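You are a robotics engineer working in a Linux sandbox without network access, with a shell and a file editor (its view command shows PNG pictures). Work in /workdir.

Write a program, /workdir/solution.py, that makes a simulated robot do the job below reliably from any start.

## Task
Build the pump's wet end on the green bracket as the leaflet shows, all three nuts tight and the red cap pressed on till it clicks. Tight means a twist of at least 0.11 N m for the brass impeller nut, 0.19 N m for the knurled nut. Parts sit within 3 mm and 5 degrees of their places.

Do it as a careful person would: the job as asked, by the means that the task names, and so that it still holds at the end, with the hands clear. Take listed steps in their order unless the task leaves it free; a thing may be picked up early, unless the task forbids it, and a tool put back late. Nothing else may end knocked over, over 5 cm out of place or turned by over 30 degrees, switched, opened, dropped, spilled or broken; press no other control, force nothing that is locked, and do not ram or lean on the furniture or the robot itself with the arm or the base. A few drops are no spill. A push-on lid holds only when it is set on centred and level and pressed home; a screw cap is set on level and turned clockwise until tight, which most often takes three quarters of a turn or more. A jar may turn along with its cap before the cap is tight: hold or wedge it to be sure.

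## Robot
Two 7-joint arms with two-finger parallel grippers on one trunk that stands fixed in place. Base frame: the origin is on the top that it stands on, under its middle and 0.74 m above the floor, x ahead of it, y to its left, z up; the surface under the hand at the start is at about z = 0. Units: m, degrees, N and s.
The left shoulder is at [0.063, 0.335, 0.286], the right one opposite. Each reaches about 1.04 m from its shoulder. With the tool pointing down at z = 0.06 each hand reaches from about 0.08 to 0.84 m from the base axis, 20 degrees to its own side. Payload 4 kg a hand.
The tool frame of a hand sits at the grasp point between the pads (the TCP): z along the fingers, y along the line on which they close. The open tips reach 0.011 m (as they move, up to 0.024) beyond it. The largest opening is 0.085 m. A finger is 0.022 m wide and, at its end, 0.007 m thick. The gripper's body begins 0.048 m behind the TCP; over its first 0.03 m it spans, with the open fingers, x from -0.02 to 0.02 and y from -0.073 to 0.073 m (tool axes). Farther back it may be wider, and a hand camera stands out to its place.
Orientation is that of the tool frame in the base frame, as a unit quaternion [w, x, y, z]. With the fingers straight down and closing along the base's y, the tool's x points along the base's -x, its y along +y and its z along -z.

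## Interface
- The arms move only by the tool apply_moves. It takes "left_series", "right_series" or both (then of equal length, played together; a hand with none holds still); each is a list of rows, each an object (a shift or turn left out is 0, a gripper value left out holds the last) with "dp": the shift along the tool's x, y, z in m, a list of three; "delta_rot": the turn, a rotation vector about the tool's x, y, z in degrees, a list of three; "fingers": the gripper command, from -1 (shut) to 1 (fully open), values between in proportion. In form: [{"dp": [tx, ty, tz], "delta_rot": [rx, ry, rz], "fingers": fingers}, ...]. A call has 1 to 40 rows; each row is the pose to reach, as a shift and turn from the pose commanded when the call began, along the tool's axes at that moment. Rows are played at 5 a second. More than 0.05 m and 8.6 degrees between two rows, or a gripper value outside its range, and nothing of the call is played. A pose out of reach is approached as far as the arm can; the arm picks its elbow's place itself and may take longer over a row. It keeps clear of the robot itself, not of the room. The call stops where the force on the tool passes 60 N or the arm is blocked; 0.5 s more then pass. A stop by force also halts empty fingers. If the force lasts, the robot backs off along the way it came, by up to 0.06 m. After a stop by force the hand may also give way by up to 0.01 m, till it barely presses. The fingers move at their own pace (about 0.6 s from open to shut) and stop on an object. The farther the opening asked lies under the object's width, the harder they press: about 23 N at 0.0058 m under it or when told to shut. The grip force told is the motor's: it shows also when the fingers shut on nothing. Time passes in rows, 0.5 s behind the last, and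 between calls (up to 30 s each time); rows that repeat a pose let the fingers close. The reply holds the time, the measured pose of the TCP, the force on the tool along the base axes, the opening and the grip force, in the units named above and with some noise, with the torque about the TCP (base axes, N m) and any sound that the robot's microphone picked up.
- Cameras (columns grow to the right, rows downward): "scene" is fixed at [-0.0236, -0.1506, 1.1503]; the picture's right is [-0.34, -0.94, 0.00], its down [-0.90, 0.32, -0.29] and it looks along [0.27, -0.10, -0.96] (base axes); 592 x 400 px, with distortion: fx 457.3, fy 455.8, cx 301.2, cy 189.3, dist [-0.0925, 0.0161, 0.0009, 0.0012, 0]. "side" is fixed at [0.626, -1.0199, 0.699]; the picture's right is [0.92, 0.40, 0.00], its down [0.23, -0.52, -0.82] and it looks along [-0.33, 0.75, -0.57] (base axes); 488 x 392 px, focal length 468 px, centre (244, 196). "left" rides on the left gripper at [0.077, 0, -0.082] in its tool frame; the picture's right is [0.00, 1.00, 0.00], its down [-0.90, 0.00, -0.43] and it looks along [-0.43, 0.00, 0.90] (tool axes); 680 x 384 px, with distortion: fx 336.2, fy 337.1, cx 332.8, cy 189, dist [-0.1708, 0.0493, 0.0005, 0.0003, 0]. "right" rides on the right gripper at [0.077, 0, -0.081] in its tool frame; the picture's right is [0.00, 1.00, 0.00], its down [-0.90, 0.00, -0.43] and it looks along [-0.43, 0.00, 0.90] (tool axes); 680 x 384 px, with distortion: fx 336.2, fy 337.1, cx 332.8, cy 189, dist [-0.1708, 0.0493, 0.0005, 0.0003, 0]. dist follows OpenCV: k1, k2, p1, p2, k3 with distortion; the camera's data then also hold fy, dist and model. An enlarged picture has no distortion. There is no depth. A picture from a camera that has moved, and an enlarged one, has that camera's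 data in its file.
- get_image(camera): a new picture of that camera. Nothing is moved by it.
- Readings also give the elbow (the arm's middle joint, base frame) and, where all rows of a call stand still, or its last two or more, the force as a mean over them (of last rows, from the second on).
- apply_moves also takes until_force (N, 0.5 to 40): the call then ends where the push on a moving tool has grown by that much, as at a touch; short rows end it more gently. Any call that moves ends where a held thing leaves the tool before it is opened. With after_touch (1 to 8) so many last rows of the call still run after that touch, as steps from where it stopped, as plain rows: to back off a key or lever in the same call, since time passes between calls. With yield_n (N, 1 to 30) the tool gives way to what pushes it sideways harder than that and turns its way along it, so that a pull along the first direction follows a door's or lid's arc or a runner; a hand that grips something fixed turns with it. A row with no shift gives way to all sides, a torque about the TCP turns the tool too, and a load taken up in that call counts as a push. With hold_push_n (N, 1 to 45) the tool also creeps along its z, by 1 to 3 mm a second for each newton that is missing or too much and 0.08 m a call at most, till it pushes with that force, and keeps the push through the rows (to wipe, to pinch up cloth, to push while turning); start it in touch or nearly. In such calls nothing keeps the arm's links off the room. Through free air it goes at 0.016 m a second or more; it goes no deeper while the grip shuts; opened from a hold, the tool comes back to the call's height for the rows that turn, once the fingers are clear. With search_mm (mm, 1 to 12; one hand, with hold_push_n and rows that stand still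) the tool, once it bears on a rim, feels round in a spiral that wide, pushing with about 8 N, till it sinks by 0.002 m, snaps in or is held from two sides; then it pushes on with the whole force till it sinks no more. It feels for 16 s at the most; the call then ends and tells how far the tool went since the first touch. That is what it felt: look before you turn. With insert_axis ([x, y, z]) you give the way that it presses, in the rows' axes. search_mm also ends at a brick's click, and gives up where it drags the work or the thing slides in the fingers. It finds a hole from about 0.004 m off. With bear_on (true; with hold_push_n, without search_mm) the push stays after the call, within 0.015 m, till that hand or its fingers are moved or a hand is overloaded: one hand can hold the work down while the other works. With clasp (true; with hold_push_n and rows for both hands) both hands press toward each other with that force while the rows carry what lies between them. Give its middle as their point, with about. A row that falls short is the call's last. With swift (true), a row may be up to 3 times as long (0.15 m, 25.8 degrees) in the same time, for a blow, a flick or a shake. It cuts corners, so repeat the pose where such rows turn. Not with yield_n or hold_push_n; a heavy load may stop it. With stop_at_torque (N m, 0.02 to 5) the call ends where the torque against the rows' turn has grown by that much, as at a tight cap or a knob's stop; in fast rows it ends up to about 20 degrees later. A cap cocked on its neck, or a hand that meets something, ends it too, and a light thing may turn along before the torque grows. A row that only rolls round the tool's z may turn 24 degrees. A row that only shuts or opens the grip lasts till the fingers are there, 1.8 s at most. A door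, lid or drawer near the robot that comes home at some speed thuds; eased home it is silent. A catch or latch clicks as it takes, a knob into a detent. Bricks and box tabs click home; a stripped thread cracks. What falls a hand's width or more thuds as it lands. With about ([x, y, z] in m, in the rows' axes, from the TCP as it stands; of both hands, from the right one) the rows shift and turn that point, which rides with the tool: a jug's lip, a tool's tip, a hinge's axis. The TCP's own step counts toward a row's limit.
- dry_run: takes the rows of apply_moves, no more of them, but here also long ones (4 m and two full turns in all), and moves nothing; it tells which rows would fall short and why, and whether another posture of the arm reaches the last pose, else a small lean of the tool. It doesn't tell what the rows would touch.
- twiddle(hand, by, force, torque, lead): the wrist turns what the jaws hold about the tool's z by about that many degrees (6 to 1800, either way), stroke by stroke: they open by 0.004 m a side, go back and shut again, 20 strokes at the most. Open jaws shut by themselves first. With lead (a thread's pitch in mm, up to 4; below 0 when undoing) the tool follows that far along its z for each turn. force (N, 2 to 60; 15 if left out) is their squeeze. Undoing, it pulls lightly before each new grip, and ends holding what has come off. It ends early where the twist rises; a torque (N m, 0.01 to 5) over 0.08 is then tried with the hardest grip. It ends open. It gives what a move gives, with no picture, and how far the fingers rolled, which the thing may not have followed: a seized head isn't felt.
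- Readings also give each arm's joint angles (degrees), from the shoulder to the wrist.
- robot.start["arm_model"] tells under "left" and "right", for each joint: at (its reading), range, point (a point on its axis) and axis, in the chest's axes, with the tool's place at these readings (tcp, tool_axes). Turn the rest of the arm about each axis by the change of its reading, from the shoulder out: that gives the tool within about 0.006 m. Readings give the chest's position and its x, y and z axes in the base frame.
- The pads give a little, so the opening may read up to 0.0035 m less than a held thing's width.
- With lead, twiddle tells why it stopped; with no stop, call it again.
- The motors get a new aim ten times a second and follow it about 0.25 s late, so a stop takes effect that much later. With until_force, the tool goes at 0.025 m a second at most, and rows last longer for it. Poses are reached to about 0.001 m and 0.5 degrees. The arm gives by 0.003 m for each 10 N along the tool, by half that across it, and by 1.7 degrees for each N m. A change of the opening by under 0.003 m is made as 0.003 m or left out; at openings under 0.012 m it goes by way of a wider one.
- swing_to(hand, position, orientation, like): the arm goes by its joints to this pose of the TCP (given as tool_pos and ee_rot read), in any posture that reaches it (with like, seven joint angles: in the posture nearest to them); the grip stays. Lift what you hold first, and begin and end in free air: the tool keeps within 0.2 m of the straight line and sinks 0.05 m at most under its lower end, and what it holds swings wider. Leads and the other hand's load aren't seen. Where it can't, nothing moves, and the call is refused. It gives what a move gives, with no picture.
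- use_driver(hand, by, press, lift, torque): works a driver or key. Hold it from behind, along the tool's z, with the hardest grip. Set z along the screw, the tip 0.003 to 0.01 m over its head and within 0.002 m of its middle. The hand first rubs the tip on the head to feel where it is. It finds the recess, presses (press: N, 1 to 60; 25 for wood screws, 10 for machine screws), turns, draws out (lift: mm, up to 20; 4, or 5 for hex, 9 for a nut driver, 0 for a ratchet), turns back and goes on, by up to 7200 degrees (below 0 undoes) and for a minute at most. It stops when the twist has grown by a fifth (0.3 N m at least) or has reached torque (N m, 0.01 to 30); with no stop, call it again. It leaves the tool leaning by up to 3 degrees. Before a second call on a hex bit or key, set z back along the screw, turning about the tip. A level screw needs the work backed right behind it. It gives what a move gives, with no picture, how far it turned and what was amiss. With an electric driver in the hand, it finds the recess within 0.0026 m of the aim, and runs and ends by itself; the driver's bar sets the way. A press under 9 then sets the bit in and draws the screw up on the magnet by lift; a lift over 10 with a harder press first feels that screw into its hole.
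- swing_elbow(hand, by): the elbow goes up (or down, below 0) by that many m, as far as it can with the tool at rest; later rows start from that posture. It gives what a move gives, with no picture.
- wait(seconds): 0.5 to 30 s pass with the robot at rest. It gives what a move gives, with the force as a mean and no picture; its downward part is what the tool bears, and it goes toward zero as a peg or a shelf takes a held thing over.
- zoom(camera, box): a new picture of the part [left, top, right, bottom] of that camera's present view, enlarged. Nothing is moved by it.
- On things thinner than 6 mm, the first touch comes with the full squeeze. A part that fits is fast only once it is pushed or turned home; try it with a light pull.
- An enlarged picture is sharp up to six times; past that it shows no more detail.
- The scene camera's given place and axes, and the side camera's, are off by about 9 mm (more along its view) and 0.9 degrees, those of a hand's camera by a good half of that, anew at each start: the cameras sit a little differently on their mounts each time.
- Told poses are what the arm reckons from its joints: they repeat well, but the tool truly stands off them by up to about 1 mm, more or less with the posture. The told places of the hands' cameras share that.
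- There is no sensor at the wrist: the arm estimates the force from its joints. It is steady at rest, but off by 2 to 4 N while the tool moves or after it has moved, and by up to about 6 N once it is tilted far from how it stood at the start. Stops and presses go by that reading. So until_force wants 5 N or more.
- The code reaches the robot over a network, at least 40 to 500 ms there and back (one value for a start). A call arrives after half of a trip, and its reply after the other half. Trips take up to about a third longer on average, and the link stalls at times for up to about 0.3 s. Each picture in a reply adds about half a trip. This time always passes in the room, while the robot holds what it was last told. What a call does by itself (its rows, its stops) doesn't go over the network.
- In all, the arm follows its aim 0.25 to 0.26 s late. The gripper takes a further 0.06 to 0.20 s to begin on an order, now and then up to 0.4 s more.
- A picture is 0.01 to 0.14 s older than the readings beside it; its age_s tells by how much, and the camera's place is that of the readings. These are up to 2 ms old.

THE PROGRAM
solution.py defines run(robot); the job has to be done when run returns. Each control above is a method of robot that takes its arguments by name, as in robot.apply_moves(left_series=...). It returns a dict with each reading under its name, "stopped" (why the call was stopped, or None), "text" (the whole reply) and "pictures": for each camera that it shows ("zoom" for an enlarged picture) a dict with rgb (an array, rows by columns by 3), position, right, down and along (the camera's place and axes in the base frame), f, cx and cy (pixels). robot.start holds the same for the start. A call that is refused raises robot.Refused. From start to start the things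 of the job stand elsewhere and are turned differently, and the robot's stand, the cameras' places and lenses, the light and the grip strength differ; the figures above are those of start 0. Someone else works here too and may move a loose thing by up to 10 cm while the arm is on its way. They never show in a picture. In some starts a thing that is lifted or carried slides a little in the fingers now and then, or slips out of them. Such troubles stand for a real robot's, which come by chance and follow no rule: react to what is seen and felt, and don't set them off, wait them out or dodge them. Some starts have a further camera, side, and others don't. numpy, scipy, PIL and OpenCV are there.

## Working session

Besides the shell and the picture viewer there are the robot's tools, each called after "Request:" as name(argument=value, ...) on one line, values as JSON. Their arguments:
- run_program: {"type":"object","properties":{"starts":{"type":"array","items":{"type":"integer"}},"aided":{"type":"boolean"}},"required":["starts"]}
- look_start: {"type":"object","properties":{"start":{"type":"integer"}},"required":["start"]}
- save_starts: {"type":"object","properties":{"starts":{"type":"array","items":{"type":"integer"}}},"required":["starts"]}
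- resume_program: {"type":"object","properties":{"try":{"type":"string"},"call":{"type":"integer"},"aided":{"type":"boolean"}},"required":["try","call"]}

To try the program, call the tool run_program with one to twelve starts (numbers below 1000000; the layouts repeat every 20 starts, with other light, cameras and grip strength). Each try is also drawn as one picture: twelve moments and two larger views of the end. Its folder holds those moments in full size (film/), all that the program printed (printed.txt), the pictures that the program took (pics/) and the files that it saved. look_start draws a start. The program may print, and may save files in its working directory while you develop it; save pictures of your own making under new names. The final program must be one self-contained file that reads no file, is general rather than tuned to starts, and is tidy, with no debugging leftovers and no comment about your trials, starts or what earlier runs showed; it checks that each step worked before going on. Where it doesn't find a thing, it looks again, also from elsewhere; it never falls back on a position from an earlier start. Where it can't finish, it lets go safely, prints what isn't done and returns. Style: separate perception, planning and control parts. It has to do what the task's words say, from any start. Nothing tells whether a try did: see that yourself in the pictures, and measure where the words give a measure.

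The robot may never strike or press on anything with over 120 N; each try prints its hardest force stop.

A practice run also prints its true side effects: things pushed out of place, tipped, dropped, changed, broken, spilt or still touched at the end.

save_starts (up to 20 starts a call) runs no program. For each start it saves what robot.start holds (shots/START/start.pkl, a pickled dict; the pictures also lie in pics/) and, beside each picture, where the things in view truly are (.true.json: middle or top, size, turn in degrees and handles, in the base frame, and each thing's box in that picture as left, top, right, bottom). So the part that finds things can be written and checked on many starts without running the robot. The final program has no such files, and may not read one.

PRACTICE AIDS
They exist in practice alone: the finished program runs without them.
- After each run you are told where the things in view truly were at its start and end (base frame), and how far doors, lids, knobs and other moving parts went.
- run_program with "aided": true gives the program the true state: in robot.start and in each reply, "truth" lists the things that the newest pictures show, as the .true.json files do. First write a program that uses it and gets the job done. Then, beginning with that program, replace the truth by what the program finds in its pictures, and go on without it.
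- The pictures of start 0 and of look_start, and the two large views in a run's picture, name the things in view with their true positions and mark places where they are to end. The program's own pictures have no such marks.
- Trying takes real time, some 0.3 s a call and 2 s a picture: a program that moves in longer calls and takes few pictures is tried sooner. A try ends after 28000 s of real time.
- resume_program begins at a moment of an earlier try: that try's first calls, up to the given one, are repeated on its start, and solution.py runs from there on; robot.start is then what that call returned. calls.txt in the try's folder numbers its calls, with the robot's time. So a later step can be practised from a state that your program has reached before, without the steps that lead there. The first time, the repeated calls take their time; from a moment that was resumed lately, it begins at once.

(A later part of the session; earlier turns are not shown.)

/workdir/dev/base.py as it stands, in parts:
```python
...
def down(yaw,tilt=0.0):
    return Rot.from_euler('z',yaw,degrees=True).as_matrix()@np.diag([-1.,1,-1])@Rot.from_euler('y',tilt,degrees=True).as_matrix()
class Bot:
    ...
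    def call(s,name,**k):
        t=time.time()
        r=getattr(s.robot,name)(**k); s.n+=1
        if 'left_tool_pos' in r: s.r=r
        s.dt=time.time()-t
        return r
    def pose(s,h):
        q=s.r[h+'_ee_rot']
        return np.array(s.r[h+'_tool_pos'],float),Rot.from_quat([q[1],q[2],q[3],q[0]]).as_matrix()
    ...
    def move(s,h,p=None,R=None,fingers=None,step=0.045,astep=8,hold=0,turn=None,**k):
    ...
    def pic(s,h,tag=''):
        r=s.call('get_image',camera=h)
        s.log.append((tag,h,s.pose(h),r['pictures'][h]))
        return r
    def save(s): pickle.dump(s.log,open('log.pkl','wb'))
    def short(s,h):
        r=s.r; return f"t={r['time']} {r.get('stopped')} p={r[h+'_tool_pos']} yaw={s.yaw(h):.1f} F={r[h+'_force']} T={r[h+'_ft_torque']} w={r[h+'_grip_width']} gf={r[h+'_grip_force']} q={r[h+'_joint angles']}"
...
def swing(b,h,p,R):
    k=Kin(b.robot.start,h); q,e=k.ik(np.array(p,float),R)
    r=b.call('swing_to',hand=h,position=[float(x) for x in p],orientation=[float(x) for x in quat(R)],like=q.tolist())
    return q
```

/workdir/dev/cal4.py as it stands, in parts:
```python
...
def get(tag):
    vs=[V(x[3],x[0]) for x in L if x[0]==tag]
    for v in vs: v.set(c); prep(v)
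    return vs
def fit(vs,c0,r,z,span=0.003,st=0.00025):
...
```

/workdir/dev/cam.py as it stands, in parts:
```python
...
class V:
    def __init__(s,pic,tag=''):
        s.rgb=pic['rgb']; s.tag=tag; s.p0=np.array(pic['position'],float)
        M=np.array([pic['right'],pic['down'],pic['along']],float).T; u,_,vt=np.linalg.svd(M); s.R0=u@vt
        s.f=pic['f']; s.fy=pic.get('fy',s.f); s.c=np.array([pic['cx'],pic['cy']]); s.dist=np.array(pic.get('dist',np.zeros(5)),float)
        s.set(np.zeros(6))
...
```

View /workdir/tmp/a.png

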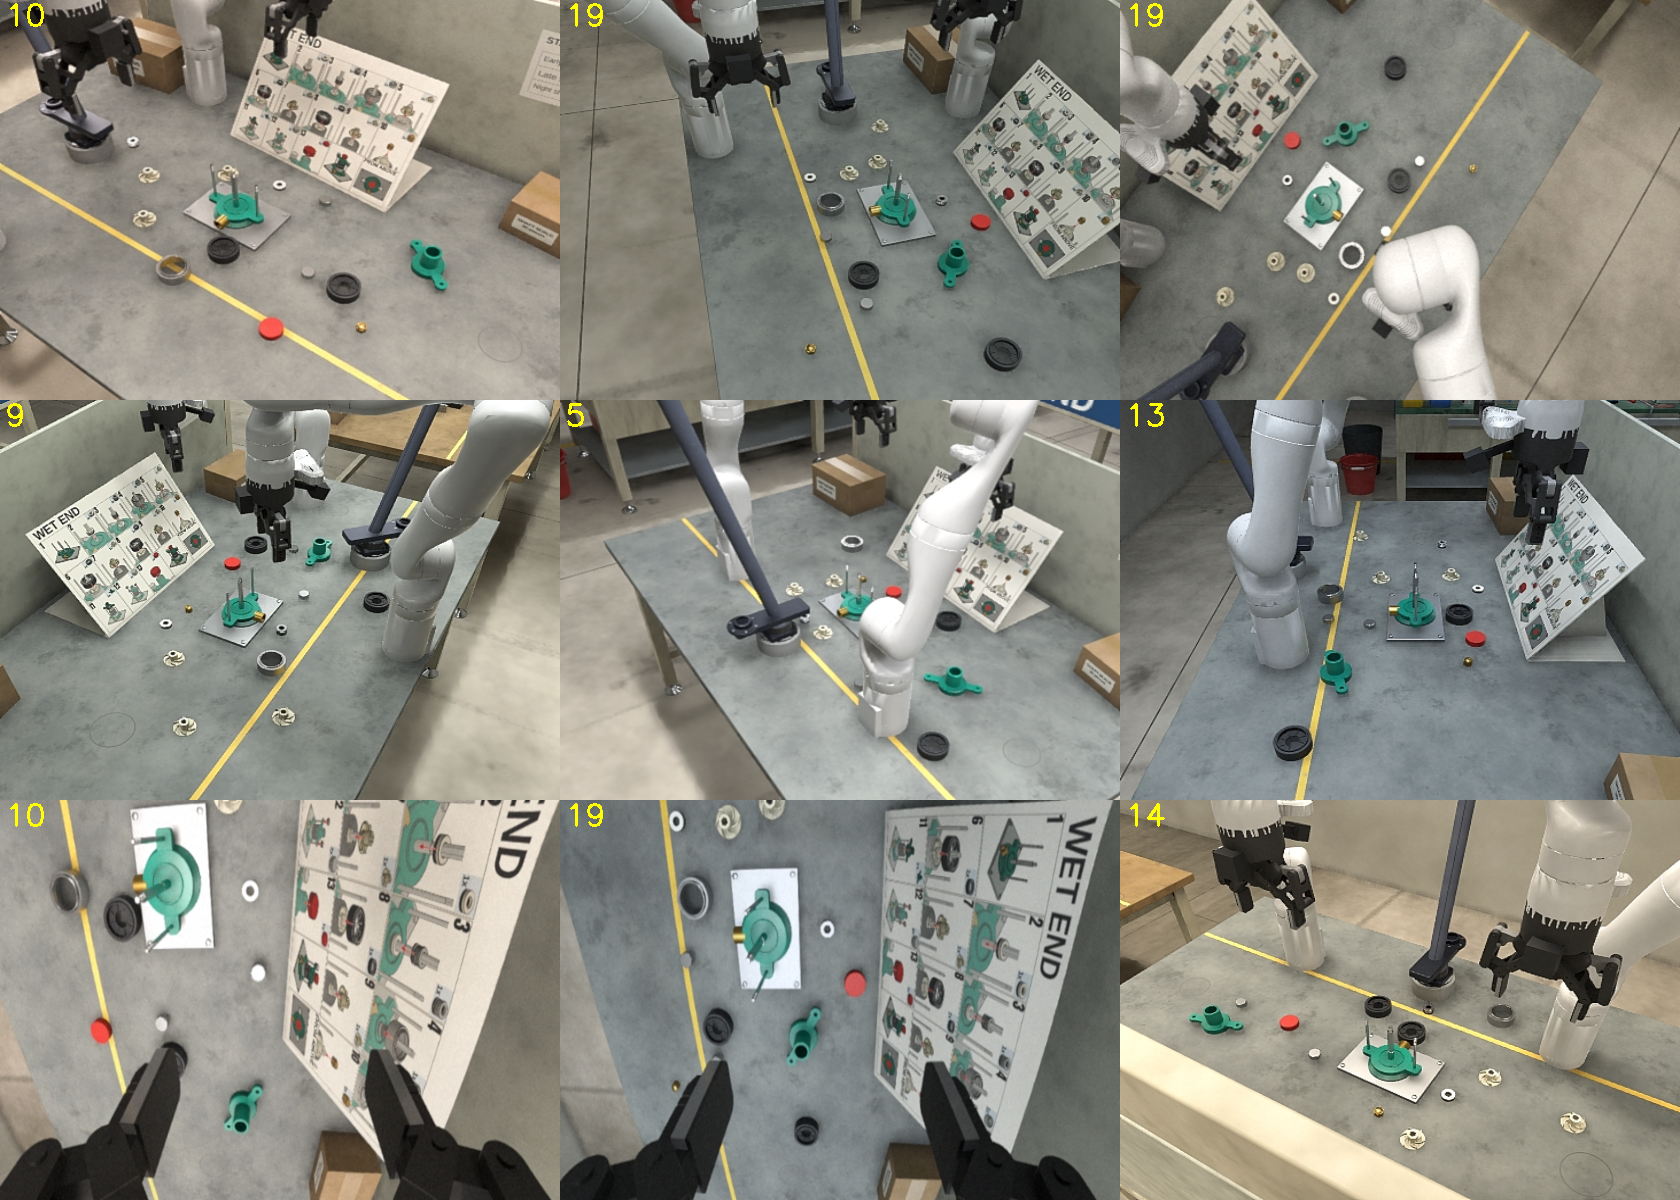

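```bash
cd /workdir && cat > dev/p4.py <<'EOF'
def run(robot):
    b=Bot(robot); h='left'
    q=swing(b,'right',[0.3,-0.4,0.35],down(170))
    q=swing(b,'left',[0.3,0.15,0.25],down(90))
    def dry(p,R):
        p0,R0=b.pose(h); rows=[]
        for pp in ([p[0],p[1],0.22],p):
            rows.append({'dp':(R0.T@(np.array(pp)-p0)).tolist(),'delta_rot':Rot.from_matrix(R0.T@R).as_rotvec(degrees=True).tolist(),'fingers':0.0})
        print(p,robot.dry_run(left_series=rows)['text'])
    for yaw,tilt in((180,0),(180,-10),(180,-20),(90,0)):
        print(yaw,tilt,end=' '); dry([0.0805,0.0304,0.03],down(yaw,tilt))
    dry([0.03,0.0,0.03],down(180)); dry([0.0,0.08,0.03],down(200))
    # finger tips
    for w in (0.012,0.026,0.042,0.06,0.085):
        b.move(h,[0.33,0.24,0.032],down(90),fingers=2*w/0.085-1,hold=5)
        b.pic(h,f'fing{w}')
        f0=b.r['left_force']
        b.move(h,[0.33,0.24,0.0],down(90),until_force=6,step=0.002); s=b.short(h); b.call('wait',seconds=1); print(w,f0,s[:110],b.short(h)[:110])
    # small moves
    b.move(h,[0.33,0.24,0.1],down(90),hold=3); print(b.short(h))
    for d in (0.0005,0.0003,-0.0003,0.0002,-0.001):
        b.call('apply_moves',left_series=[{'dp':[d,0,0]}]*2); print(d,b.short(h)[:70])
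    b.call('wait',seconds=2); print(b.short(h)[:70])
    # palm
    b.move(h,[0.33,0.24,0.2],down(90))
    for w in (0.026,0.06):
        b.move(h,[0.2709,0.05,0.2],down(90),fingers=2*w/0.085-1,hold=3)
        b.move(h,[0.2709,0.05,0.105],down(90),hold=3); b.pic(h,'palm')
        b.move(h,[0.2709,0.05,0.06],down(90),until_force=6,step=0.002); s=b.short(h); b.call('wait',seconds=1); print(w,s[:110],b.short(h)[:110])
    b.move(h,[0.2709,0.05,0.2],down(90))
    b.save()
EOF
cat dev/base.py dev/p4.py > solution.py
```

```text
(no output)
```

Request:
run_program(starts=[14])

```text
start 14: the program ran to its end; ended at 80 s after 47 calls; force stops 0; side effects: none; picture: runs/006_start14/film.png
truly, at the start (base frame, m): ceramic seal ring middle [0.281, 0.182, 0.005], turned -96.0 degrees; spring seal middle [0.079, 0.031, 0.008], turned 43.0 degrees; steel seal chamber middle [0.022, 0.179, 0.014], turned 23.0 degrees; impeller middle [0.225, 0.403, 0.011], turned -152.0 degrees; impeller middle [0.198, 0.231, 0.011], turned -27.0 degrees; impeller middle [0.401, 0.173, 0.011], turned -70.0 degrees; diffuser ring middle [0.131, -0.069, 0.013], turned -117.0 degrees; diffuser ring middle [0.17, 0.039, 0.013], turned -97.0 degrees; inlet cover middle [0.353, -0.342, 0.027], turned 105.0 degrees; brass impeller nut middle [0.383, 0.092, 0.008], turned -8.0 degrees; knurled nut middle [0.275, -0.342, 0.009], turned 159.0 degrees; knurled nut middle [0.324, -0.098, 0.009], turned 112.0 degrees; red dust cap middle [0.272, -0.207, 0.008], turned -152.0 degrees; leaflet middle [0.572, 0.058, 0.133], turned -89.0 degrees
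truly, at the end (base frame, m): ceramic seal ring middle [0.281, 0.182, 0.005], turned -96.0 degrees; spring seal middle [0.079, 0.031, 0.008], turned 43.0 degrees; steel seal chamber middle [0.022, 0.179, 0.014], turned 23.0 degrees; impeller middle [0.225, 0.403, 0.011], turned -152.0 degrees; impeller middle [0.198, 0.231, 0.011], turned -27.0 degrees; impeller middle [0.401, 0.173, 0.011], turned -70.0 degrees; diffuser ring middle [0.131, -0.069, 0.013], turned -117.0 degrees; diffuser ring middle [0.17, 0.039, 0.013], turned -97.0 degrees; inlet cover middle [0.353, -0.342, 0.027], turned 105.0 degrees; brass impeller nut middle [0.383, 0.092, 0.008], turned -8.0 degrees; knurled nut middle [0.275, -0.342, 0.009], turned 159.0 degrees; knurled nut middle [0.324, -0.098, 0.009], turned 112.0 degrees; red dust cap middle [0.272, -0.207, 0.008], turned -152.0 degrees; leaflet middle [0.572, 0.058, 0.133], turned -89.0 degrees; shaft seal carton middle [0.59, -0.47, 0.045], turned -97.0 degrees
e last pose from here)
[0.0, 0.08, 0.03] left hand would fall short: row 2 (row 2: the arm would meet the robot's body; short by 0.076 m and 0.0 degrees; no clear posture reaches the last pose from here)
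0.012 [-0.5, -0.7, 0.9] t=20.1 stopped in row 7 (left hand): the force on the tool changed by as much as was asked; the commanded pose t=21.9 None p=[0.3304, 0.2406, 0.0242] yaw=89.8 F=[-0.2, -0.9, 0.2] T=[0.01, 0.08, -0.22] w=0.012 gf=0.0 q=[18
0.026 [0.1, 0.2, -1.0] t=26.3 stopped in row 6 (left hand): the force on the tool changed by as much as was asked; the commanded pose t=28.1 None p=[0.3301, 0.2399, 0.0237] yaw=90.3 F=[-0.3, 0.8, 0.5] T=[-0.14, 0.01, -0.21] w=0.0261 gf=0.1 q=[1
0.042 [-0.8, -0.5, -0.9] t=32.8 stopped in row 8 (left hand): the force on the tool changed by as much as was asked; the commanded pose t=34.5 None p=[0.3302, 0.24, 0.0222] yaw=89.8 F=[-1.1, 1.5, 0.7] T=[-0.17, -0.04, 0.06] w=0.042 gf=0.0 q=[18.2
0.06 [-0.3, -0.3, -1.0] t=39.4 stopped in row 9 (left hand): the force on the tool changed by as much as was asked; the commanded pose t=41.1 None p=[0.33, 0.2401, 0.0189] yaw=89.8 F=[0.2, -0.1, 0.7] T=[0.02, 0.09, -0.06] w=0.06 gf=0.0 q=[18.4, 
0.085 [0.2, 0.3, -2.1] t=47.0 stopped in row 14 (left hand): the force on the tool changed by as much as was asked; the commanded pos t=48.7 None p=[0.3303, 0.2401, 0.0112] yaw=90.3 F=[-0.4, -0.1, 0.1] T=[0.22, -0.06, -0.07] w=0.0852 gf=0.0 q=[
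t=50.5 None p=[0.3296, 0.2399, 0.0995] yaw=89.8 F=[-0.3, 0.3, -1.0] T=[-0.1, -0.19, 0.0] w=0.0852 gf=0.0 q=[17.3, 18.5, -0.9, 132.8, 0.4, 28.8, 71.6]
0.0005 t=51.6 None p=[0.3295, 0.2399, 0.0995] yaw=89.8 F=[-0.2, 0.3, -1.1] T=
0.0003 t=52.8 None p=[0.3296, 0.2389, 0.0996] yaw=89.8 F=[0.8, 0.7, -0.7] T=[
-0.0003 t=53.9 None p=[0.3296, 0.2389, 0.0996] yaw=89.8 F=[0.6, 0.6, -0.7] T=[
0.0002 t=55.1 None p=[0.3296, 0.2389, 0.0996] yaw=89.8 F=[0.7, 0.8, -0.7] T=[
-0.001 t=56.2 None p=[0.3295, 0.2399, 0.0995] yaw=89.8 F=[0.7, 0.6, -0.2] T=[
t=59.0 None p=[0.3295, 0.2399, 0.0995] yaw=89.8 F=[0.6, 0.6, -0.2] T=[
0.026 t=68.0 stopped in row 11 (left hand): the force on the tool changed by as much as was asked; the commanded pos t=69.7 None p=[0.2712, 0.0497, 0.0877] yaw=89.8 F=[-1.1, 0.4, 1.3] T=[0.01, -0.2, -0.14] w=0.0261 gf=0.2 q=[45
0.06 t=77.0 stopped in row 11 (left hand): the force on the tool changed by as much as was asked; the commanded pos t=78.8 None p=[0.2715, 0.0497, 0.0877] yaw=89.8 F=[-0.4, 0.7, 0.5] T=[-0.03, -0.08, -0.23] w=0.06 gf=0.0 q=[44
```

```bash
cd /workdir && head -8 runs/006*/printed.txt; python3 -c "
import cv2,pickle,numpy as np
L=pickle.load(open('runs/006_start14/log.pkl','rb'))
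I=[x[3]['rgb'][:,:,::-1] for x in L]
cv2.imwrite('tmp/a.png',np.vstack([np.hstack([I[1],I[3]]),np.hstack([I[4],I[5]])]))
"
```

```text
180 0 [0.0805, 0.0304, 0.03] every row is in reach
180 -10 [0.0805, 0.0304, 0.03] every row is in reach
180 -20 [0.0805, 0.0304, 0.03] every row is in reach
90 0 [0.0805, 0.0304, 0.03] left hand would fall short: row 2 (row 2: the arm would meet the robot's body; short by 0.042 m and 0.0 degrees; no clear posture reaches the last pose from here)
[0.03, 0.0, 0.03] left hand would fall short: row 2 (row 2: the arm would meet the robot's body; short by 0.16 m and 0.0 degrees; no clear posture reaches the last pose from here)
[0.0, 0.08, 0.03] left hand would fall short: row 2 (row 2: the arm would meet the robot's body; short by 0.076 m and 0.0 degrees; no clear posture reaches the last pose from here)
0.012 [-0.5, -0.7, 0.9] t=20.1 stopped in row 7 (left hand): the force on the tool changed by as much as was asked; the commanded pose t=21.9 None p=[0.3304, 0.2406, 0.0242] yaw=89.8 F=[-0.2, -0.9, 0.2] T=[0.01, 0.08, -0.22] w=0.012 gf=0.0 q=[18
0.026 [0.1, 0.2, -1.0] t=26.3 stopped in row 6 (left hand): the force on the tool changed by as much as was asked; the commanded pose t=28.1 None p=[0.3301, 0.2399, 0.0237] yaw=90.3 F=[-0.3, 0.8, 0.5] T=[-0.14, 0.01, -0.21] w=0.0261 gf=0.1 q=[1
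```

View /workdir/tmp/a.png

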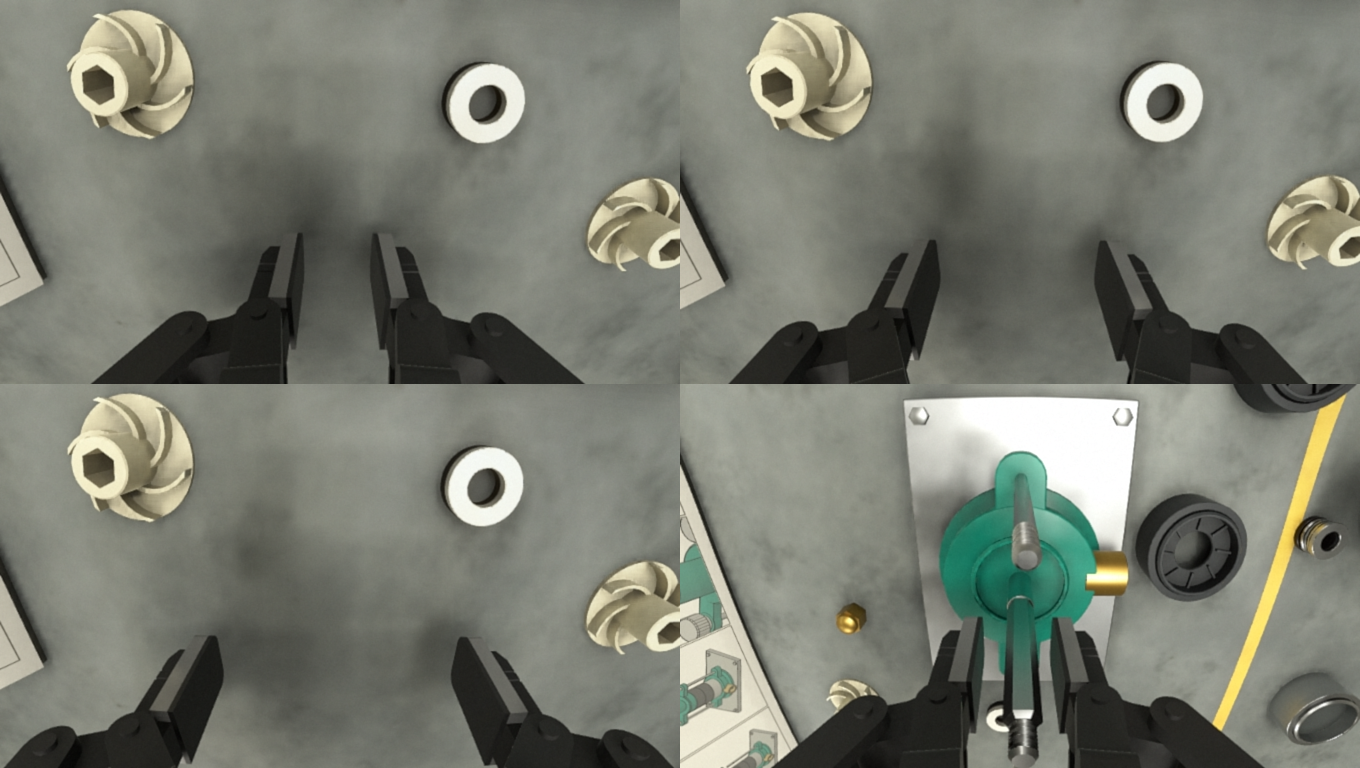

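```bash
mkdir -p /workdir/src && cd /workdir
cat > src/a_geometry.py <<'EOF'
"""Builds the pump's wet end on the green bracket, in the order that the leaflet gives.

The file has five parts: geometry, the catalogue of parts, perception, planning and control.
Lengths are in metres and angles in degrees, unless a name or a comment says otherwise.
"""
from dataclasses import dataclass, field

import cv2
import numpy as np
from scipy.optimize import least_squares
from scipy.spatial.transform import Rotation

MM = 0.001
UP = np.array([0.0, 0.0, 1.0])
SIDES = ("left", "right")


# ======================================================================================
# Geometry
# ======================================================================================

def wrap(angle, period=360.0):
    """The equivalent angle that is nearest to zero."""
    return (angle + period / 2) % period - period / 2


def heading(vector):
    return float(np.degrees(np.arctan2(vector[1], vector[0])))


def direction(angle):
    return np.array([np.cos(np.radians(angle)), np.sin(np.radians(angle)), 0.0])


def turn(rotvec):
    """The matrix of a rotation vector in degrees."""
    return cv2.Rodrigues(np.radians(np.asarray(rotvec, float)))[0]


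def rotvec_of(matrix):
    return Rotation.from_matrix(matrix).as_rotvec(degrees=True)


def nearest_rotation(matrix):
    u, _, vt = np.linalg.svd(np.asarray(matrix, float))
    return u @ vt


def length(vector):
    return float(np.linalg.norm(vector))


class Pose:
    """A frame: its origin p and its axes, the columns of R."""

    def __init__(self, p=(0.0, 0.0, 0.0), R=np.eye(3)):
        self.p, self.R = np.array(p, float), np.array(R, float)

    @staticmethod
    def upright(p, yaw=0.0):
        return Pose(p, turn(UP * yaw))

    @staticmethod
    def tool(p, yaw, lean=0.0):
        """A tool that points down, its camera behind it as seen along yaw, leaning about its closing line."""
        return Pose(p, turn(UP * yaw) @ turn([0, 180 + lean, 0]))

    def __matmul__(self, other):
        return Pose(self.p + self.R @ other.p, self.R @ other.R)

    def inverse(self):
        return Pose(-self.R.T @ self.p, self.R.T)

    def out(self, points):
        """Points of this frame, given in its parent."""
        return np.asarray(points, float) @ self.R.T + self.p

    def into(self, points):
        """Points of the parent, given in this frame."""
        return (np.asarray(points, float) - self.p) @ self.R

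    def shifted(self, by):
        return Pose(self.p + by, self.R)

    def at_height(self, z):
        return Pose([self.p[0], self.p[1], z], self.R)

    def nudged(self, step):
        """Moved by three shifts (mm) and three turns (degrees) along its own axes."""
        return self @ Pose(np.asarray(step[:3]) * MM, turn(step[3:6]))

    @property
    def yaw(self):
        return heading(self.R[:, 1]) - 90.0

    @property
    def tilt(self):
        return float(np.degrees(np.arccos(np.clip(self.R[2, 2], -1, 1))))


def box_points(low, high, spacing=np.inf):
    """A grid of points that fills a box; only its corners if no spacing is given."""
    axes = [np.linspace(a, b, max(2, int(np.ceil(abs(b - a) / spacing)) + 1)) for a, b in zip(low, high)]
    return np.stack(np.meshgrid(*axes), -1).reshape(-1, 3)


class Shape:
    """The edges that a thing shows to a camera and the upright tubes that make its body (given in mm)."""

    def __init__(self):
        self.points, self.tangents = np.zeros((0, 3)), np.zeros((0, 3))
        self.flanks, self.tubes, self.circles = [], [], []

    def _add(self, points, tangents):
        self.points = np.vstack([self.points, points * MM])
        self.tangents = np.vstack([self.tangents, tangents])
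        return self

    def arc(self, r, z, start, end, at=(0, 0)):
        count = int(np.clip(r * 4, 24, 72) * (end - start) / 360)
        a = np.radians(start + (np.arange(count) + 0.5) * (end - start) / count)
        return self._add(np.c_[at[0] + r * np.cos(a), at[1] + r * np.sin(a), np.full(count, z)],
                         np.c_[-np.sin(a), np.cos(a), np.zeros(count)])

    def circle(self, r, z, at=(0, 0)):
        return self.arc(r, z, 0, 360, at)

    def line(self, a, b, count):
        a, b = np.array(a, float), np.array(b, float)
        share = (np.arange(count)[:, None] + 1) / (count + 1)
        return self._add(a + share * (b - a), np.tile((b - a) / length(b - a), (count, 1)))

    def hexagon(self, across_flats, z, count=6):
        """A regular hexagon with a corner on the x axis."""
        corners = [direction(60 * i) * across_flats / np.sqrt(3) + UP * z for i in range(7)]
        for a, b in zip(corners, corners[1:]):
            self.line(a, b, count)
        return self

    def flank(self, r, z0, z1, count, at=(0, 0)):
        """The two outlines of an upright cylinder."""
        self.flanks.append((np.array(at) * MM, r * MM, np.linspace(z0, z1, count) * MM))
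        return self

    def tube(self, inner, outer, z0, z1, at=(0, 0)):
        self.tubes.append(np.array([*at, inner, outer, z0, z1]) * MM)
        return self

    def plus(self, other, pose):
        """A new shape: this one with an upright other one at the given pose."""
        both = Shape()
        both.points = np.vstack([self.points, pose.out(other.points)])
        both.tangents = np.vstack([self.tangents, other.tangents @ pose.R.T])
        place = lambda at: pose.out([*at, 0])[:2]
        both.flanks = self.flanks + [(place(at), r, z + pose.p[2]) for at, r, z in other.flanks]
        both.tubes = self.tubes + [np.r_[place(t[:2]), t[2:4], t[4:] + pose.p[2]] for t in other.tubes]
        return both

    def hides(self, points, eye, margin=0.3 * MM):
        """Whether the body stands between each point and the eye."""
        ray = eye - points
        rise = np.where(np.abs(ray[:, 2]) < 1e-9, 1e-9, ray[:, 2])
        flat = ray[:, :2]
        hidden = np.zeros(len(points), bool)
        for x, y, inner, outer, z0, z1 in self.tubes:
            span = np.clip([(z0 + margin - points[:, 2]) / rise, (z1 - margin - points[:, 2]) / rise], 0, 1)
            first, last = span.min(0), span.max(0)
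            start = points[:, :2] - [x, y]
            closest = np.clip(-(start * flat).sum(1) / ((flat ** 2).sum(1) + 1e-12), first, last)
            near, at_first, at_last = (np.linalg.norm(start + flat * t[:, None], axis=1) for t in (closest, first, last))
            in_wall = np.maximum(at_first, at_last) > inner + margin if inner else True
            hidden |= (last > first) & (near < outer - margin) & in_wall
        return hidden

    def edges_seen_from(self, eye):
        points, tangents = [self.points], [self.tangents]
        for at, r, heights in self.flanks:
            toward = eye[:2] - at
            spread = np.degrees(np.arccos(min(1.0, r / max(length(toward), 1e-9))))
            for angle in (heading(toward) - spread, heading(toward) + spread):
                points.append(np.r_[at, 0] + direction(angle) * r + heights[:, None] * UP)
                tangents.append(np.tile(UP, (len(heights), 1)))
        points, tangents = np.vstack(points), np.vstack(tangents)
        seen = ~self.hides(points, eye)
        return points[seen], tangents[seen]


EOF
cat > dev/cal6.py <<'EOF'
from cal4 import *
vs=get('cover')
for r,z in ((.017,.054),(.013,.054),(.03,.014),(.03,.018),(.03,.01)):
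    x,s=fit(vs,[0.353,-0.342],r,z); print(x*1e3,s)
v=vs[0]; cv2.imwrite('tmp/a.png',np.hstack([v.rgb[:,:,::-1],get('mid')[7].rgb[:,:,::-1]]))
EOF
python3 dev/cal6.py
```

```text
[ 353.785 -342.299   17.055   53.067] 0.4197009205818176
[ 353.877 -342.43    12.603   53.309] 0.7517945766448975
[ 353.914 -342.182   29.895   13.089] 0.5116063356399536
[ 353.322 -342.882   29.486   17.155] 0.5106877088546753
[ 354.208 -341.758   30.128   10.908] 0.5112581253051758
```

View /workdir/tmp/a.png

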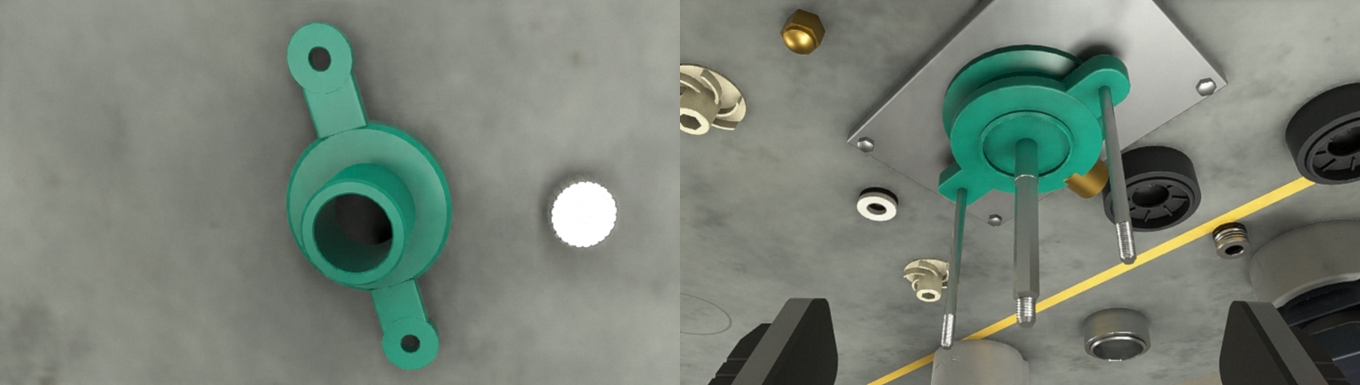

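```bash
cd /workdir && cat > src/b_catalogue.py <<'EOF'
# ======================================================================================
# Catalogue: the parts, the bracket and the gripper
# ======================================================================================

@dataclass(frozen=True, eq=False)
class Kind:
    """A kind of part. Its frame stands under its middle, at its foot."""
    name: str
    shape: Shape
    rings: tuple         # (radius, height) of the circles that give it away from afar
    face: tuple          # (radius, height) of a ring on its top that shows its colour
    colour: str
    radius: float
    height: float
    grip_width: float
    grip_level: float    # how far above its foot the finger tips end
    period: float = 0.0  # the turn after which it fits again; 0 if it is round


def metres(*values):
    return tuple(np.array(values) * MM)


STUD_OFFSET = 52 * MM
STUD_TOP = 130 * MM
SHAFT_TOP = 136 * MM


def cover_shape():
    shape = Shape().circle(12.7, 54).circle(17, 53.4).circle(30, 13.5).tube(12.7, 17, 0, 54).tube(12.7, 30, 0, 13.5)
    for sign in (1, -1):
        ear = (52 * sign, 0)
        shape.circle(3.7, 16, ear).arc(11, 15.5, 90 - 90 * sign - 115, 90 - 90 * sign + 115, ear)
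        for y in (9, -9):
            shape.line((30 * sign, y, 14.5), (45 * sign, y, 14.5), 6)
    return shape.flank(17, 20, 50, 6)


def brass_nut_shape():
    shape = Shape().hexagon(16, 12).hexagon(16, 0).circle(7.4, 14).tube(0, 8, 0, 12).tube(0, 7.4, 12, 14)
    for i in range(6):
        corner = direction(60 * i) * 16 / np.sqrt(3)
        shape.line(corner, corner + UP * 12, 4)
    return shape


def bracket_shape():
    """The bracket on its plate. Its x axis runs through the studs, and the brass outlet points along its -y."""
    shape = Shape().circle(39.3, 33.8).circle(46.3, 12.4).circle(23, 36).circle(3, 136).circle(4, 134.3)
    shape.tube(0, 39.3, 12, 33.8).tube(0, 46.3, 9, 12.4).tube(0, 5.5, 34, 124).tube(0, 4, 124, 134.3)
    corners = [(89.3, 59.3, 9.4), (-89.3, 59.3, 9.4), (-89.3, -59.3, 9.4), (89.3, -59.3, 9.4)]
    for a, b in zip(corners, corners[1:] + corners[:1]):
        shape.line(a, b, 30)
    for stud in ((52, 0), (-52, 0)):
        shape.flank(3, 45, 126, 16, stud).circle(1.9, 130, stud).tube(0, 3, 30, 129, stud).tube(0, 12, 20, 32, stud)
    return shape.flank(4, 126, 134, 5).tube(0, 13, 10, 34, (0, -48))


BRACKET = Kind("bracket", bracket_shape(), metres((39.3, 33.8), (24, 35)), metres(32, 34), "green", 108 * MM, SHAFT_TOP,
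               0, 0, 360)
CERAMIC = Kind("ceramic seal ring",
               Shape().circle(6.5, 8.9).circle(13, 8.7).circle(13, 5).circle(13.1, 0).tube(6.4, 13, 0, 8.9),
               metres((6.5, 8.9), (13, 8.7)), metres(9.8, 9), "white", 13 * MM, 9 * MM, 26 * MM, 1.5 * MM)
SPRING = Kind("spring seal",
              Shape().circle(6.3, 16.5).circle(12, 16.4).circle(11.9, 0).tube(6.3, 11.9, 0, 16.5),
              metres((6.3, 16.5), (12, 16.4)), metres(9.3, 16.5), "steel", 12 * MM, 16.5 * MM, 24 * MM, 2 * MM)
CHAMBER = Kind("seal chamber",
               Shape().circle(22.6, 26.8).circle(30, 23.7).circle(30, 0).circle(26, 24).flank(30, 3, 21, 5)
               .tube(22.6, 30, 0, 23.7).tube(22.6, 25, 23, 26.8),
               metres((22.6, 26.8), (30, 23.7)), metres(28, 24), "steel", 30 * MM, 27 * MM, 60 * MM, 11 * MM)
IMPELLER = Kind("impeller",
                Shape().circle(9.5, 21.7).circle(21.9, 2).hexagon(10.6, 22).tube(5.3, 9.5, 0, 22),
                metres((9.5, 21.7), (21.9, 2)), metres(7.8, 22), "cream", 22 * MM, 22 * MM, 19 * MM, 11.5 * MM, 60)
DIFFUSER = Kind("diffuser ring",
                Shape().circle(30, 21.9).circle(22.6, 24.7).circle(11.7, 15.9).circle(30, 0).flank(30, 3, 19, 5)
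                .tube(22.6, 30, 0, 21.9).tube(22.6, 25, 21, 24.7),
                metres((30, 21.9), (11.7, 15.9)), metres(28, 22), "black", 30 * MM, 25 * MM, 60 * MM, 7 * MM)
BRASS_NUT = Kind("brass nut", brass_nut_shape(),
                 metres((7.4, 14), (8.6, 10)), metres(4.5, 15.5), "brass", 9.2 * MM, 16.5 * MM, 16 * MM, 2 * MM, 60)
COVER = Kind("inlet cover", cover_shape(),
             metres((12.7, 54), (30, 13.5)), metres(15, 54), "green", 63 * MM, 54 * MM, 34 * MM, 30 * MM, 180)
KNURLED_NUT = Kind("knurled nut",
                   Shape().circle(11.7, 17).circle(12, 5).flank(12.2, 6, 15, 4).tube(0, 11.7, 5, 17),
                   metres((12, 16.5),), metres(7, 17), "steel", 12.5 * MM, 17 * MM, 24 * MM, 5 * MM)
CAP = Kind("red cap",
           Shape().circle(20.2, 14.3).circle(20.3, 0).flank(20.3, 2, 12, 4).tube(0, 20.2, 0, 14.3),
           metres((20.2, 14.3),), metres(12, 15), "red", 20.5 * MM, 15 * MM, 40.5 * MM, 3 * MM)

FINGER_WIDTH = 22 * MM
WIDEST = 85 * MM
PALM_BEHIND_TCP = 48 * MM


def tip_reach(opening):
    """How far the finger tips stand beyond the TCP; they swing back as they open."""
    return float(np.interp(opening, metres(0, 12, 26, 42, 60, 72, 85), metres(24.2, 24.2, 23.7, 22.2, 18.9, 15.7, 11.2)))


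def finger_boxes(opening):
    """The pads and their links, as boxes (low corner, high corner) in the tool frame."""
    tip, half, boxes = tip_reach(opening), opening / 2, []
    for x, y0, y1, z0, z1 in ((FINGER_WIDTH / 2, half, half + 8 * MM, tip - 38 * MM, tip),
                              (8 * MM, half + 8 * MM, half + 14 * MM, tip - 38 * MM, tip - 6 * MM),
                              (14 * MM, half, half + 22 * MM, tip - 52 * MM, tip - 32 * MM),
                              (19 * MM, half, max(half + 30 * MM, 62 * MM), -PALM_BEHIND_TCP, tip - 44 * MM)):
        boxes += [((-x, sign * y0, z0), (x, sign * y1, z1)) for sign in (1, -1)]
    return boxes


EOF
cat > src/c_vision.py <<'EOF'
# ======================================================================================
# Perception: pictures, and fitting shapes to their edges
# ======================================================================================

class Lens:
    """Maps points in a camera's frame to pixels."""

    def __init__(self, picture):
        self.focal = np.array([picture["f"], picture.get("fy", picture["f"])], float)
        self.centre = np.array([picture["cx"], picture["cy"]], float) - 0.5
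        self.bend = np.array(picture.get("dist", np.zeros(5)), float)
        self.size = np.array(picture["rgb"].shape[1::-1])

    def pixels(self, points):
        depth = np.maximum(points[..., 2], 1e-3)
        x, y = np.clip(points[..., 0] / depth, -3, 3), np.clip(points[..., 1] / depth, -3, 3)
        if self.bend.any():
            k1, k2, p1, p2, k3 = self.bend
            r2 = np.minimum(x * x + y * y, 2.5)
            gain = 1 + r2 * (k1 + r2 * (k2 + r2 * k3))
            x, y = (x * gain + 2 * p1 * x * y + p2 * (r2 + 2 * x * x), y * gain + p1 * (r2 + 2 * y * y) + 2 * p2 * x * y)
        return np.stack([x, y], -1) * self.focal + self.centre

    def holds(self, pixels, border=2):
        return ((pixels >= border) & (pixels <= self.size - 1 - border)).all(-1)


def told_camera(picture):
    return Pose(picture["position"], nearest_rotation(np.c_[picture["right"], picture["down"], picture["along"]]))


def sample(image, pixels):
    """The image's values at any array of pixel positions."""
    flat = pixels.reshape(-1, 2).astype(np.float32)
    count, width = len(flat), 1024
    flat = np.vstack([flat, np.zeros((width - count % width, 2), np.float32)]).reshape(-1, width, 2)
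    values = cv2.remap(image, flat, None, cv2.INTER_LINEAR, borderMode=cv2.BORDER_REPLICATE)
    return values.reshape(-1, *image.shape[2:])[:count].reshape(*pixels.shape[:-1], *image.shape[2:])


def edge_field(tone, floor):
    """Per pixel, the direction of its edge as a doubled angle, of length 1 where the contrast is well over floor."""
    gx, gy = (cv2.Sobel(tone, cv2.CV_32F, *order, ksize=3, scale=1 / 8) for order in ((1, 0), (0, 1)))
    xx, xy, yy = (gx * gx).sum(-1), (gx * gy).sum(-1), (gy * gy).sum(-1)
    return np.dstack([xx - yy, 2 * xy]) / (xx + yy + floor ** 2)[..., None]


class View:
    """A picture with the pose of its camera, the pose of the tool that carried it, and what hides the scene."""

    def __init__(self, picture, camera, tool=None):
        self.rgb, self.lens, self.camera, self.tool = picture["rgb"], Lens(picture), camera, tool
        self.clear = np.ones(self.rgb.shape[:2], np.uint8)
        self._tones, self._fields = {}, {}

    def pixels(self, points):
        return self.lens.pixels(self.camera.into(points))

    def scale(self, point):
        """Pixels to the metre at that point."""
        return self.lens.focal[0] / max(self.camera.into(point)[2], 1e-3)

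    def cover(self, points):
        """Marks the picture as blocked inside the outline of these points."""
        ahead = points[self.camera.into(points)[:, 2] > 0.01]
        if len(ahead) >= 3:
            outline = cv2.convexHull(np.clip(self.pixels(ahead), -20000, 20000).astype(np.int32))
            cv2.fillConvexPoly(self.clear, outline, 0)

    def shows(self, pixels):
        return self.lens.holds(pixels) & (sample(self.clear, pixels) > 0)

    def colours(self, points):
        """The colours of those of the points that are in sight."""
        pixels = self.pixels(points)
        return sample(self.rgb, pixels)[self.shows(pixels)].astype(float)

    def tone(self, blur=1.0):
        """The smoothed picture, its shadows lifted so that edges count alike in light and dark."""
        if blur not in self._tones:
            self._tones[blur] = cv2.GaussianBlur(16 * np.sqrt(self.rgb.astype(np.float32) + 4), (0, 0), blur)
        return self._tones[blur]

    def field(self, blur=1.0):
        if blur not in self._fields:
            self._fields[blur] = edge_field(self.tone(blur), 3.5 / blur)
        return self._fields[blur]

    def edges(self, shape, pose):
        """The shape's edge points that are in sight: in its own frame, as pixels, and their normals in the picture."""
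        points, tangents = shape.edges_seen_from(pose.into(self.camera.p))
        pixels = self.pixels(pose.out(points))
        along = self.pixels(pose.out(points + tangents * 0.1 * MM)) - pixels
        along /= np.linalg.norm(along, axis=1, keepdims=True) + 1e-12
        seen = self.shows(pixels)
        return points[seen], pixels[seen], (along[:, ::-1] * [-1, 1])[seen]

    def agreement(self, pixels, normals, blur=1.0):
        """From 0 to 1: how clearly an edge with each normal runs through each pixel."""
        doubled = np.stack([normals[:, 0] ** 2 - normals[:, 1] ** 2, 2 * normals[:, 0] * normals[:, 1]], -1)
        return np.clip((sample(self.field(blur), pixels) * doubled).sum(-1), 0, 1) ** 3

    def nearest_edges(self, pixels, normals, reach):
        """How far along each normal the likeliest edge lies (pixels), and a weight for it."""
        steps = np.arange(-np.ceil(reach) - 1.5, np.ceil(reach) + 1.6, 0.5)
        track = pixels[:, None] + normals[:, None] * steps[:, None]
        sideways = (normals[:, ::-1] * [-1, 1])[:, None]
        profile = sum(sample(self.tone(), track + sideways * k) for k in (-1.5, 0, 1.5)) / 3
        slope, steps = np.linalg.norm(profile[:, 2:] - profile[:, :-2], axis=-1), steps[1:-1]
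        peak = (slope[:, 1:-1] >= slope[:, :-2]) & (slope[:, 1:-1] > slope[:, 2:])
        worth = peak * slope[:, 1:-1] / (slope[:, 1:-1] + 8) * np.exp(-(steps[1:-1] / reach) ** 2)
        rows, best = np.arange(len(pixels)), worth.argmax(1) + 1
        before, top, after = (slope[rows, best + k] for k in (-1, 0, 1))
        offset = steps[best] + 0.25 * np.clip((before - after) / np.minimum(before - 2 * top + after, -1e-6), -1, 1)
        return offset, (worth.max(1) > 0) * self.agreement(pixels + normals * offset[:, None], normals)


def match_score(views, shape, pose):
    """From 0 to 1: the share of the shape's edges in sight that the pictures bear out."""
    scores = []
    for view in views:
        _, pixels, normals = view.edges(shape, pose)
        slack = max(0.6, 0.2 * MM * view.scale(pose.p))
        scores.append(np.max([view.agreement(pixels + normals * k * slack, normals) for k in (-1, 0, 1)], axis=0))
    scores = np.concatenate(scores)
    return float(scores.sum() / max(len(scores), 0.3 * len(shape.points) * len(views)))


def best_of(views, shape, pose, shifts, turns=(0.0,), grain=0.5 * MM):
    """The pose that fits best among the given shifts (parent frame) and turns about the shape's own axis."""
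    best, best_score = pose, -1.0
    for angle in turns:
        turned, scores = pose.nudged([0, 0, 0, 0, 0, angle]), np.zeros(len(shifts))
        for view in views:
            points, _, normals = view.edges(shape, turned)
            if len(points):
                blur = max(1.0, round(0.6 * grain * view.scale(pose.p)))
                pixels = view.pixels(turned.out(points) + shifts[:, None])
                scores += (view.agreement(pixels, normals, blur) * view.shows(pixels)).mean(1)
        if scores.max() > best_score:
            best, best_score = turned.shifted(shifts[scores.argmax()]), scores.max()
    return best


def shift_grid(span, step, axes=np.eye(3)[:2]):
    """Shifts of up to span along the two axes."""
    ticks = np.arange(-round(span / step), round(span / step) + 1) * step
    return np.stack(np.meshgrid(ticks, ticks), -1).reshape(-1, 2) @ axes


def refine(views, shape, pose, slack, reaches=(1.2, 0.6, 0.4)):
    """Draws the shape onto the nearest edges, looking as far as each reach (mm) in turn.

    slack says how far each of the pose's three shifts (mm) and turns (degrees) may be off; 0 holds one fixed.
    """
    slack = np.array(slack, float)
    free, step = np.flatnonzero(slack), np.zeros(6)
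    for reach in reaches:
        pairs = []
        for view in views:
            points, pixels, normals = view.edges(shape, pose.nudged(step))
            if len(points):
                scale = view.scale(pose.p) * MM
                offset, weight = view.nearest_edges(pixels, normals, max(1.5, reach * scale))
                spread = max(0.5, scale * max(0.12, reach / 4))
                pairs.append((view, points, pixels + normals * offset[:, None], normals / spread, weight))
        if not pairs:
            break

        def misses(step):
            moved = pose.nudged(step)
            return np.concatenate([((v.pixels(moved.out(p)) - goal) * n).sum(1) for v, p, goal, n, _ in pairs])

        weights, miss = np.concatenate([pair[-1] for pair in pairs]), misses(step)
        slopes = np.stack([(misses(step + 0.01 * np.eye(6)[i]) - miss) / 0.01 for i in free], 1)
        change = np.zeros(len(free))
        for _ in range(8):
            trust = 0.25 * weights / (1 + (miss + slopes @ change) ** 2)
            normal = slopes.T @ (slopes * trust[:, None]) + np.diag(slack[free] ** -2)
            change = -np.linalg.solve(normal, slopes.T @ (trust * miss) + step[free] / slack[free] ** 2)
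        step[free] += change
    return pose.nudged(step)


EOF
cat > dev/ov.py <<'EOF'
import glob,pickle,sys
src=''.join(open(f).read() for f in sorted(glob.glob('/workdir/src/[a-z]_*.py')))
exec(compile(src,'solution','exec'))
np.set_printoptions(legacy='1.25',suppress=True,precision=2,linewidth=170)
def overlay(view,shape,pose,im=None,col=(0,0,255),mask=True):
    if im is None:
        im=view.rgb[:,:,::-1].copy()
        if mask:
            cs,_=cv2.findContours(1-view.clear,cv2.RETR_LIST,cv2.CHAIN_APPROX_SIMPLE); cv2.drawContours(im,cs,-1,(255,128,0),1)
    if shape is not None:
        _,px,n=view.edges(shape,pose)
        for p in px: cv2.circle(im,(int(p[0]*16),int(p[1]*16)),14,col,-1,cv2.LINE_AA,4)
    return im
def sheet(I,name='tmp/a.png',cols=3,size=(680,384),crop=None):
    I=[cv2.resize(i,size,interpolation=cv2.INTER_AREA) if i.shape[1::-1]!=size else i for i in I]
    if crop: I=[i[:,crop[0]:crop[1]] for i in I]
    while len(I)%cols: I.append(np.zeros_like(I[0]))
    cv2.imwrite('/workdir/'+name,np.vstack([np.hstack(I[i:i+cols]) for i in range(0,len(I),cols)]))
EOF
cat > dev/t1.py <<'EOF'
exec(open('/workdir/dev/ov.py').read())
import time
L=pickle.load(open('runs/005_start14/log.pkl','rb'))
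c=np.load('tmp/c14c.npy'); mount=Pose(c[:3],turn(np.degrees(c[3:6])))
def get(tag): return [View(x[3],told_camera(x[3])@mount) for x in L if x[0]==tag]
I=[]
for v in get('mid'):
    t=time.time(); p=refine([v],BRACKET.shape,Pose.upright([0.2709,0.05,0],-90),[2,2,2,1,1,1],(2,1.2,0.6,0.4))
    print(p.p*1e3,p.out([0,0,.136])*1e3,round(p.yaw,2),round(p.tilt,2),round(match_score([v],BRACKET.shape,p),2),round(time.time()-t,2))
    I.append(overlay(v,BRACKET.shape,p))
I=[I[0][:,120:560],I[7][:,120:560],I[10][:,120:560]]
parts={'ceramic':(CERAMIC,[0.281,0.182]),'impeller':(IMPELLER,[0.401,0.173]),'brass':(BRASS_NUT,[0.383,0.092]),'knurled':(KNURLED_NUT,[0.324,-0.098]),'diffuser':(DIFFUSER,[0.17,0.039]),'spring':(SPRING,[0.079,0.031]),'chamber':(CHAMBER,[0.022,0.179]),'cap':(CAP,[0.272,-0.207]),'cover':(COVER,[0.353,-0.342])}
for n,(k,c0) in parts.items():
    for j,v in enumerate(get(n)):
        t=time.time(); p=best_of([v],k.shape,Pose([*c0,0]),shift_grid(.004,.0005),np.arange(0,k.period,5) if k.period else (0,))
        p=refine([v],k.shape,p,[2,2,0,0,0,5 if k.period else 0]); t=time.time()-t
        q=refine([v],k.shape,p,[2,2,3,3,3,5 if k.period else 0])
        print(n,p.p*1e3,round(p.yaw,1),round(match_score([v],k.shape,p),2),round(t,2),q.p*1e3,round(q.tilt,1))
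        if j==0: I.append(overlay(v,k.shape,p)[:,120:560])
sheet(I,cols=4,size=(440,385))
EOF
python3 dev/t1.py
```

```text
[270.85  49.94  -0.22] [270.69  49.77 135.78] -89.99 0.1 0.64 0.04
[270.88  50.15  -0.  ] [270.67  50.   136.  ] -89.96 0.11 0.72 0.03
[270.74  49.93   0.07] [270.67  49.83 136.07] -90.01 0.05 0.75 0.03
[270.55  50.28  -0.1 ] [270.24  50.   135.9 ] -89.93 0.17 0.69 0.03
[271.12  50.09  -0.32] [270.97  49.96 135.68] -90.01 0.09 0.64 0.03
[271.23  49.94  -0.36] [271.21  50.1  135.64] -90.04 0.07 0.72 0.03
[271.03  49.98  -0.66] [270.84  50.16 135.34] -90.09 0.11 0.62 0.03
[271.3   50.06  -0.46] [271.49  49.98 135.54] -90.13 0.09 0.58 0.03
[270.83  50.07  -0.43] [270.66  50.25 135.57] -89.99 0.1 0.78 0.03
[271.06  49.95  -0.76] [270.91  50.16 135.24] -90.1 0.11 0.7 0.03
[271.    49.91  -0.84] [270.92  50.1  135.16] -90.02 0.09 0.78 0.03
[271.15  49.98  -0.75] [271.04  50.26 135.25] -90.02 0.13 0.81 0.03
[270.99  49.9   -0.44] [270.79  50.01 135.56] -89.98 0.09 0.79 0.03
[271.04  49.64  -0.66] [270.88  49.79 135.34] -90.03 0.09 0.81 0.03
ceramic [282.49 181.8    0.  ] 0.0 0.93 0.04 [282.27 181.78  -0.49] 0.2
ceramic [282.18 181.48   0.  ] 0.0 0.92 0.03 [282.17 182.25  -0.63] 0.2
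impeller [402.13 173.19   0.  ] 20.1 0.88 0.07 [403.   173.2   -0.74] 0.0
impeller [402.56 173.12   0.  ] 20.0 0.81 0.07 [402.57 173.71  -1.26] 0.0
brass [383.78  91.59   0.  ] 22.6 0.64 0.06 [383.65  91.84  -0.44] 0.7
brass [383.97  91.53   0.  ] 22.2 0.57 0.06 [383.95  91.67  -0.09] 0.2
knurled [325.02 -99.63   0.  ] 0.0 0.15 0.03 [324.86 -99.21   1.15] 2.6
knurled [324.99 -97.9    0.  ] 0.0 0.39 0.03 [325.3  -98.04  -0.3 ] 2.3
diffuser [170.88  38.67   0.  ] 0.0 0.73 0.02 [170.45  38.62  -0.55] 0.2
diffuser [170.7   37.87   0.  ] 0.0 0.77 0.02 [170.62  39.46  -1.23] 0.1
spring [80.22 30.44  0.  ] 0.0 0.66 0.03 [78.94 30.41 -1.57] 0.5
spring [80.38 30.46  0.  ] 0.0 0.62 0.03 [78.23 31.64 -1.51] 0.5
chamber [ 23.36 179.5    0.  ] 0.0 0.62 0.02 [ 22.68 179.45  -0.62] 0.2
chamber [ 22.9  179.42   0.  ] 0.0 0.6 0.02 [ 23.   179.31  -0.14] 0.4
cap [ 272.96 -206.56    0.  ] 0.0 0.83 0.03 [ 272.65 -206.55   -0.29] 0.8
cap [ 272.98 -207.03    0.  ] 0.0 0.79 0.03 [ 273.   -207.4     1.06] 0.8
cover [ 353.7  -342.46    0.  ] -254.5 0.74 0.31 [ 353.8  -342.35   -0.58] 0.0
cover [ 353.83 -342.35    0.  ] -254.5 0.74 0.31 [ 353.91 -342.28   -0.47] 0.1
```

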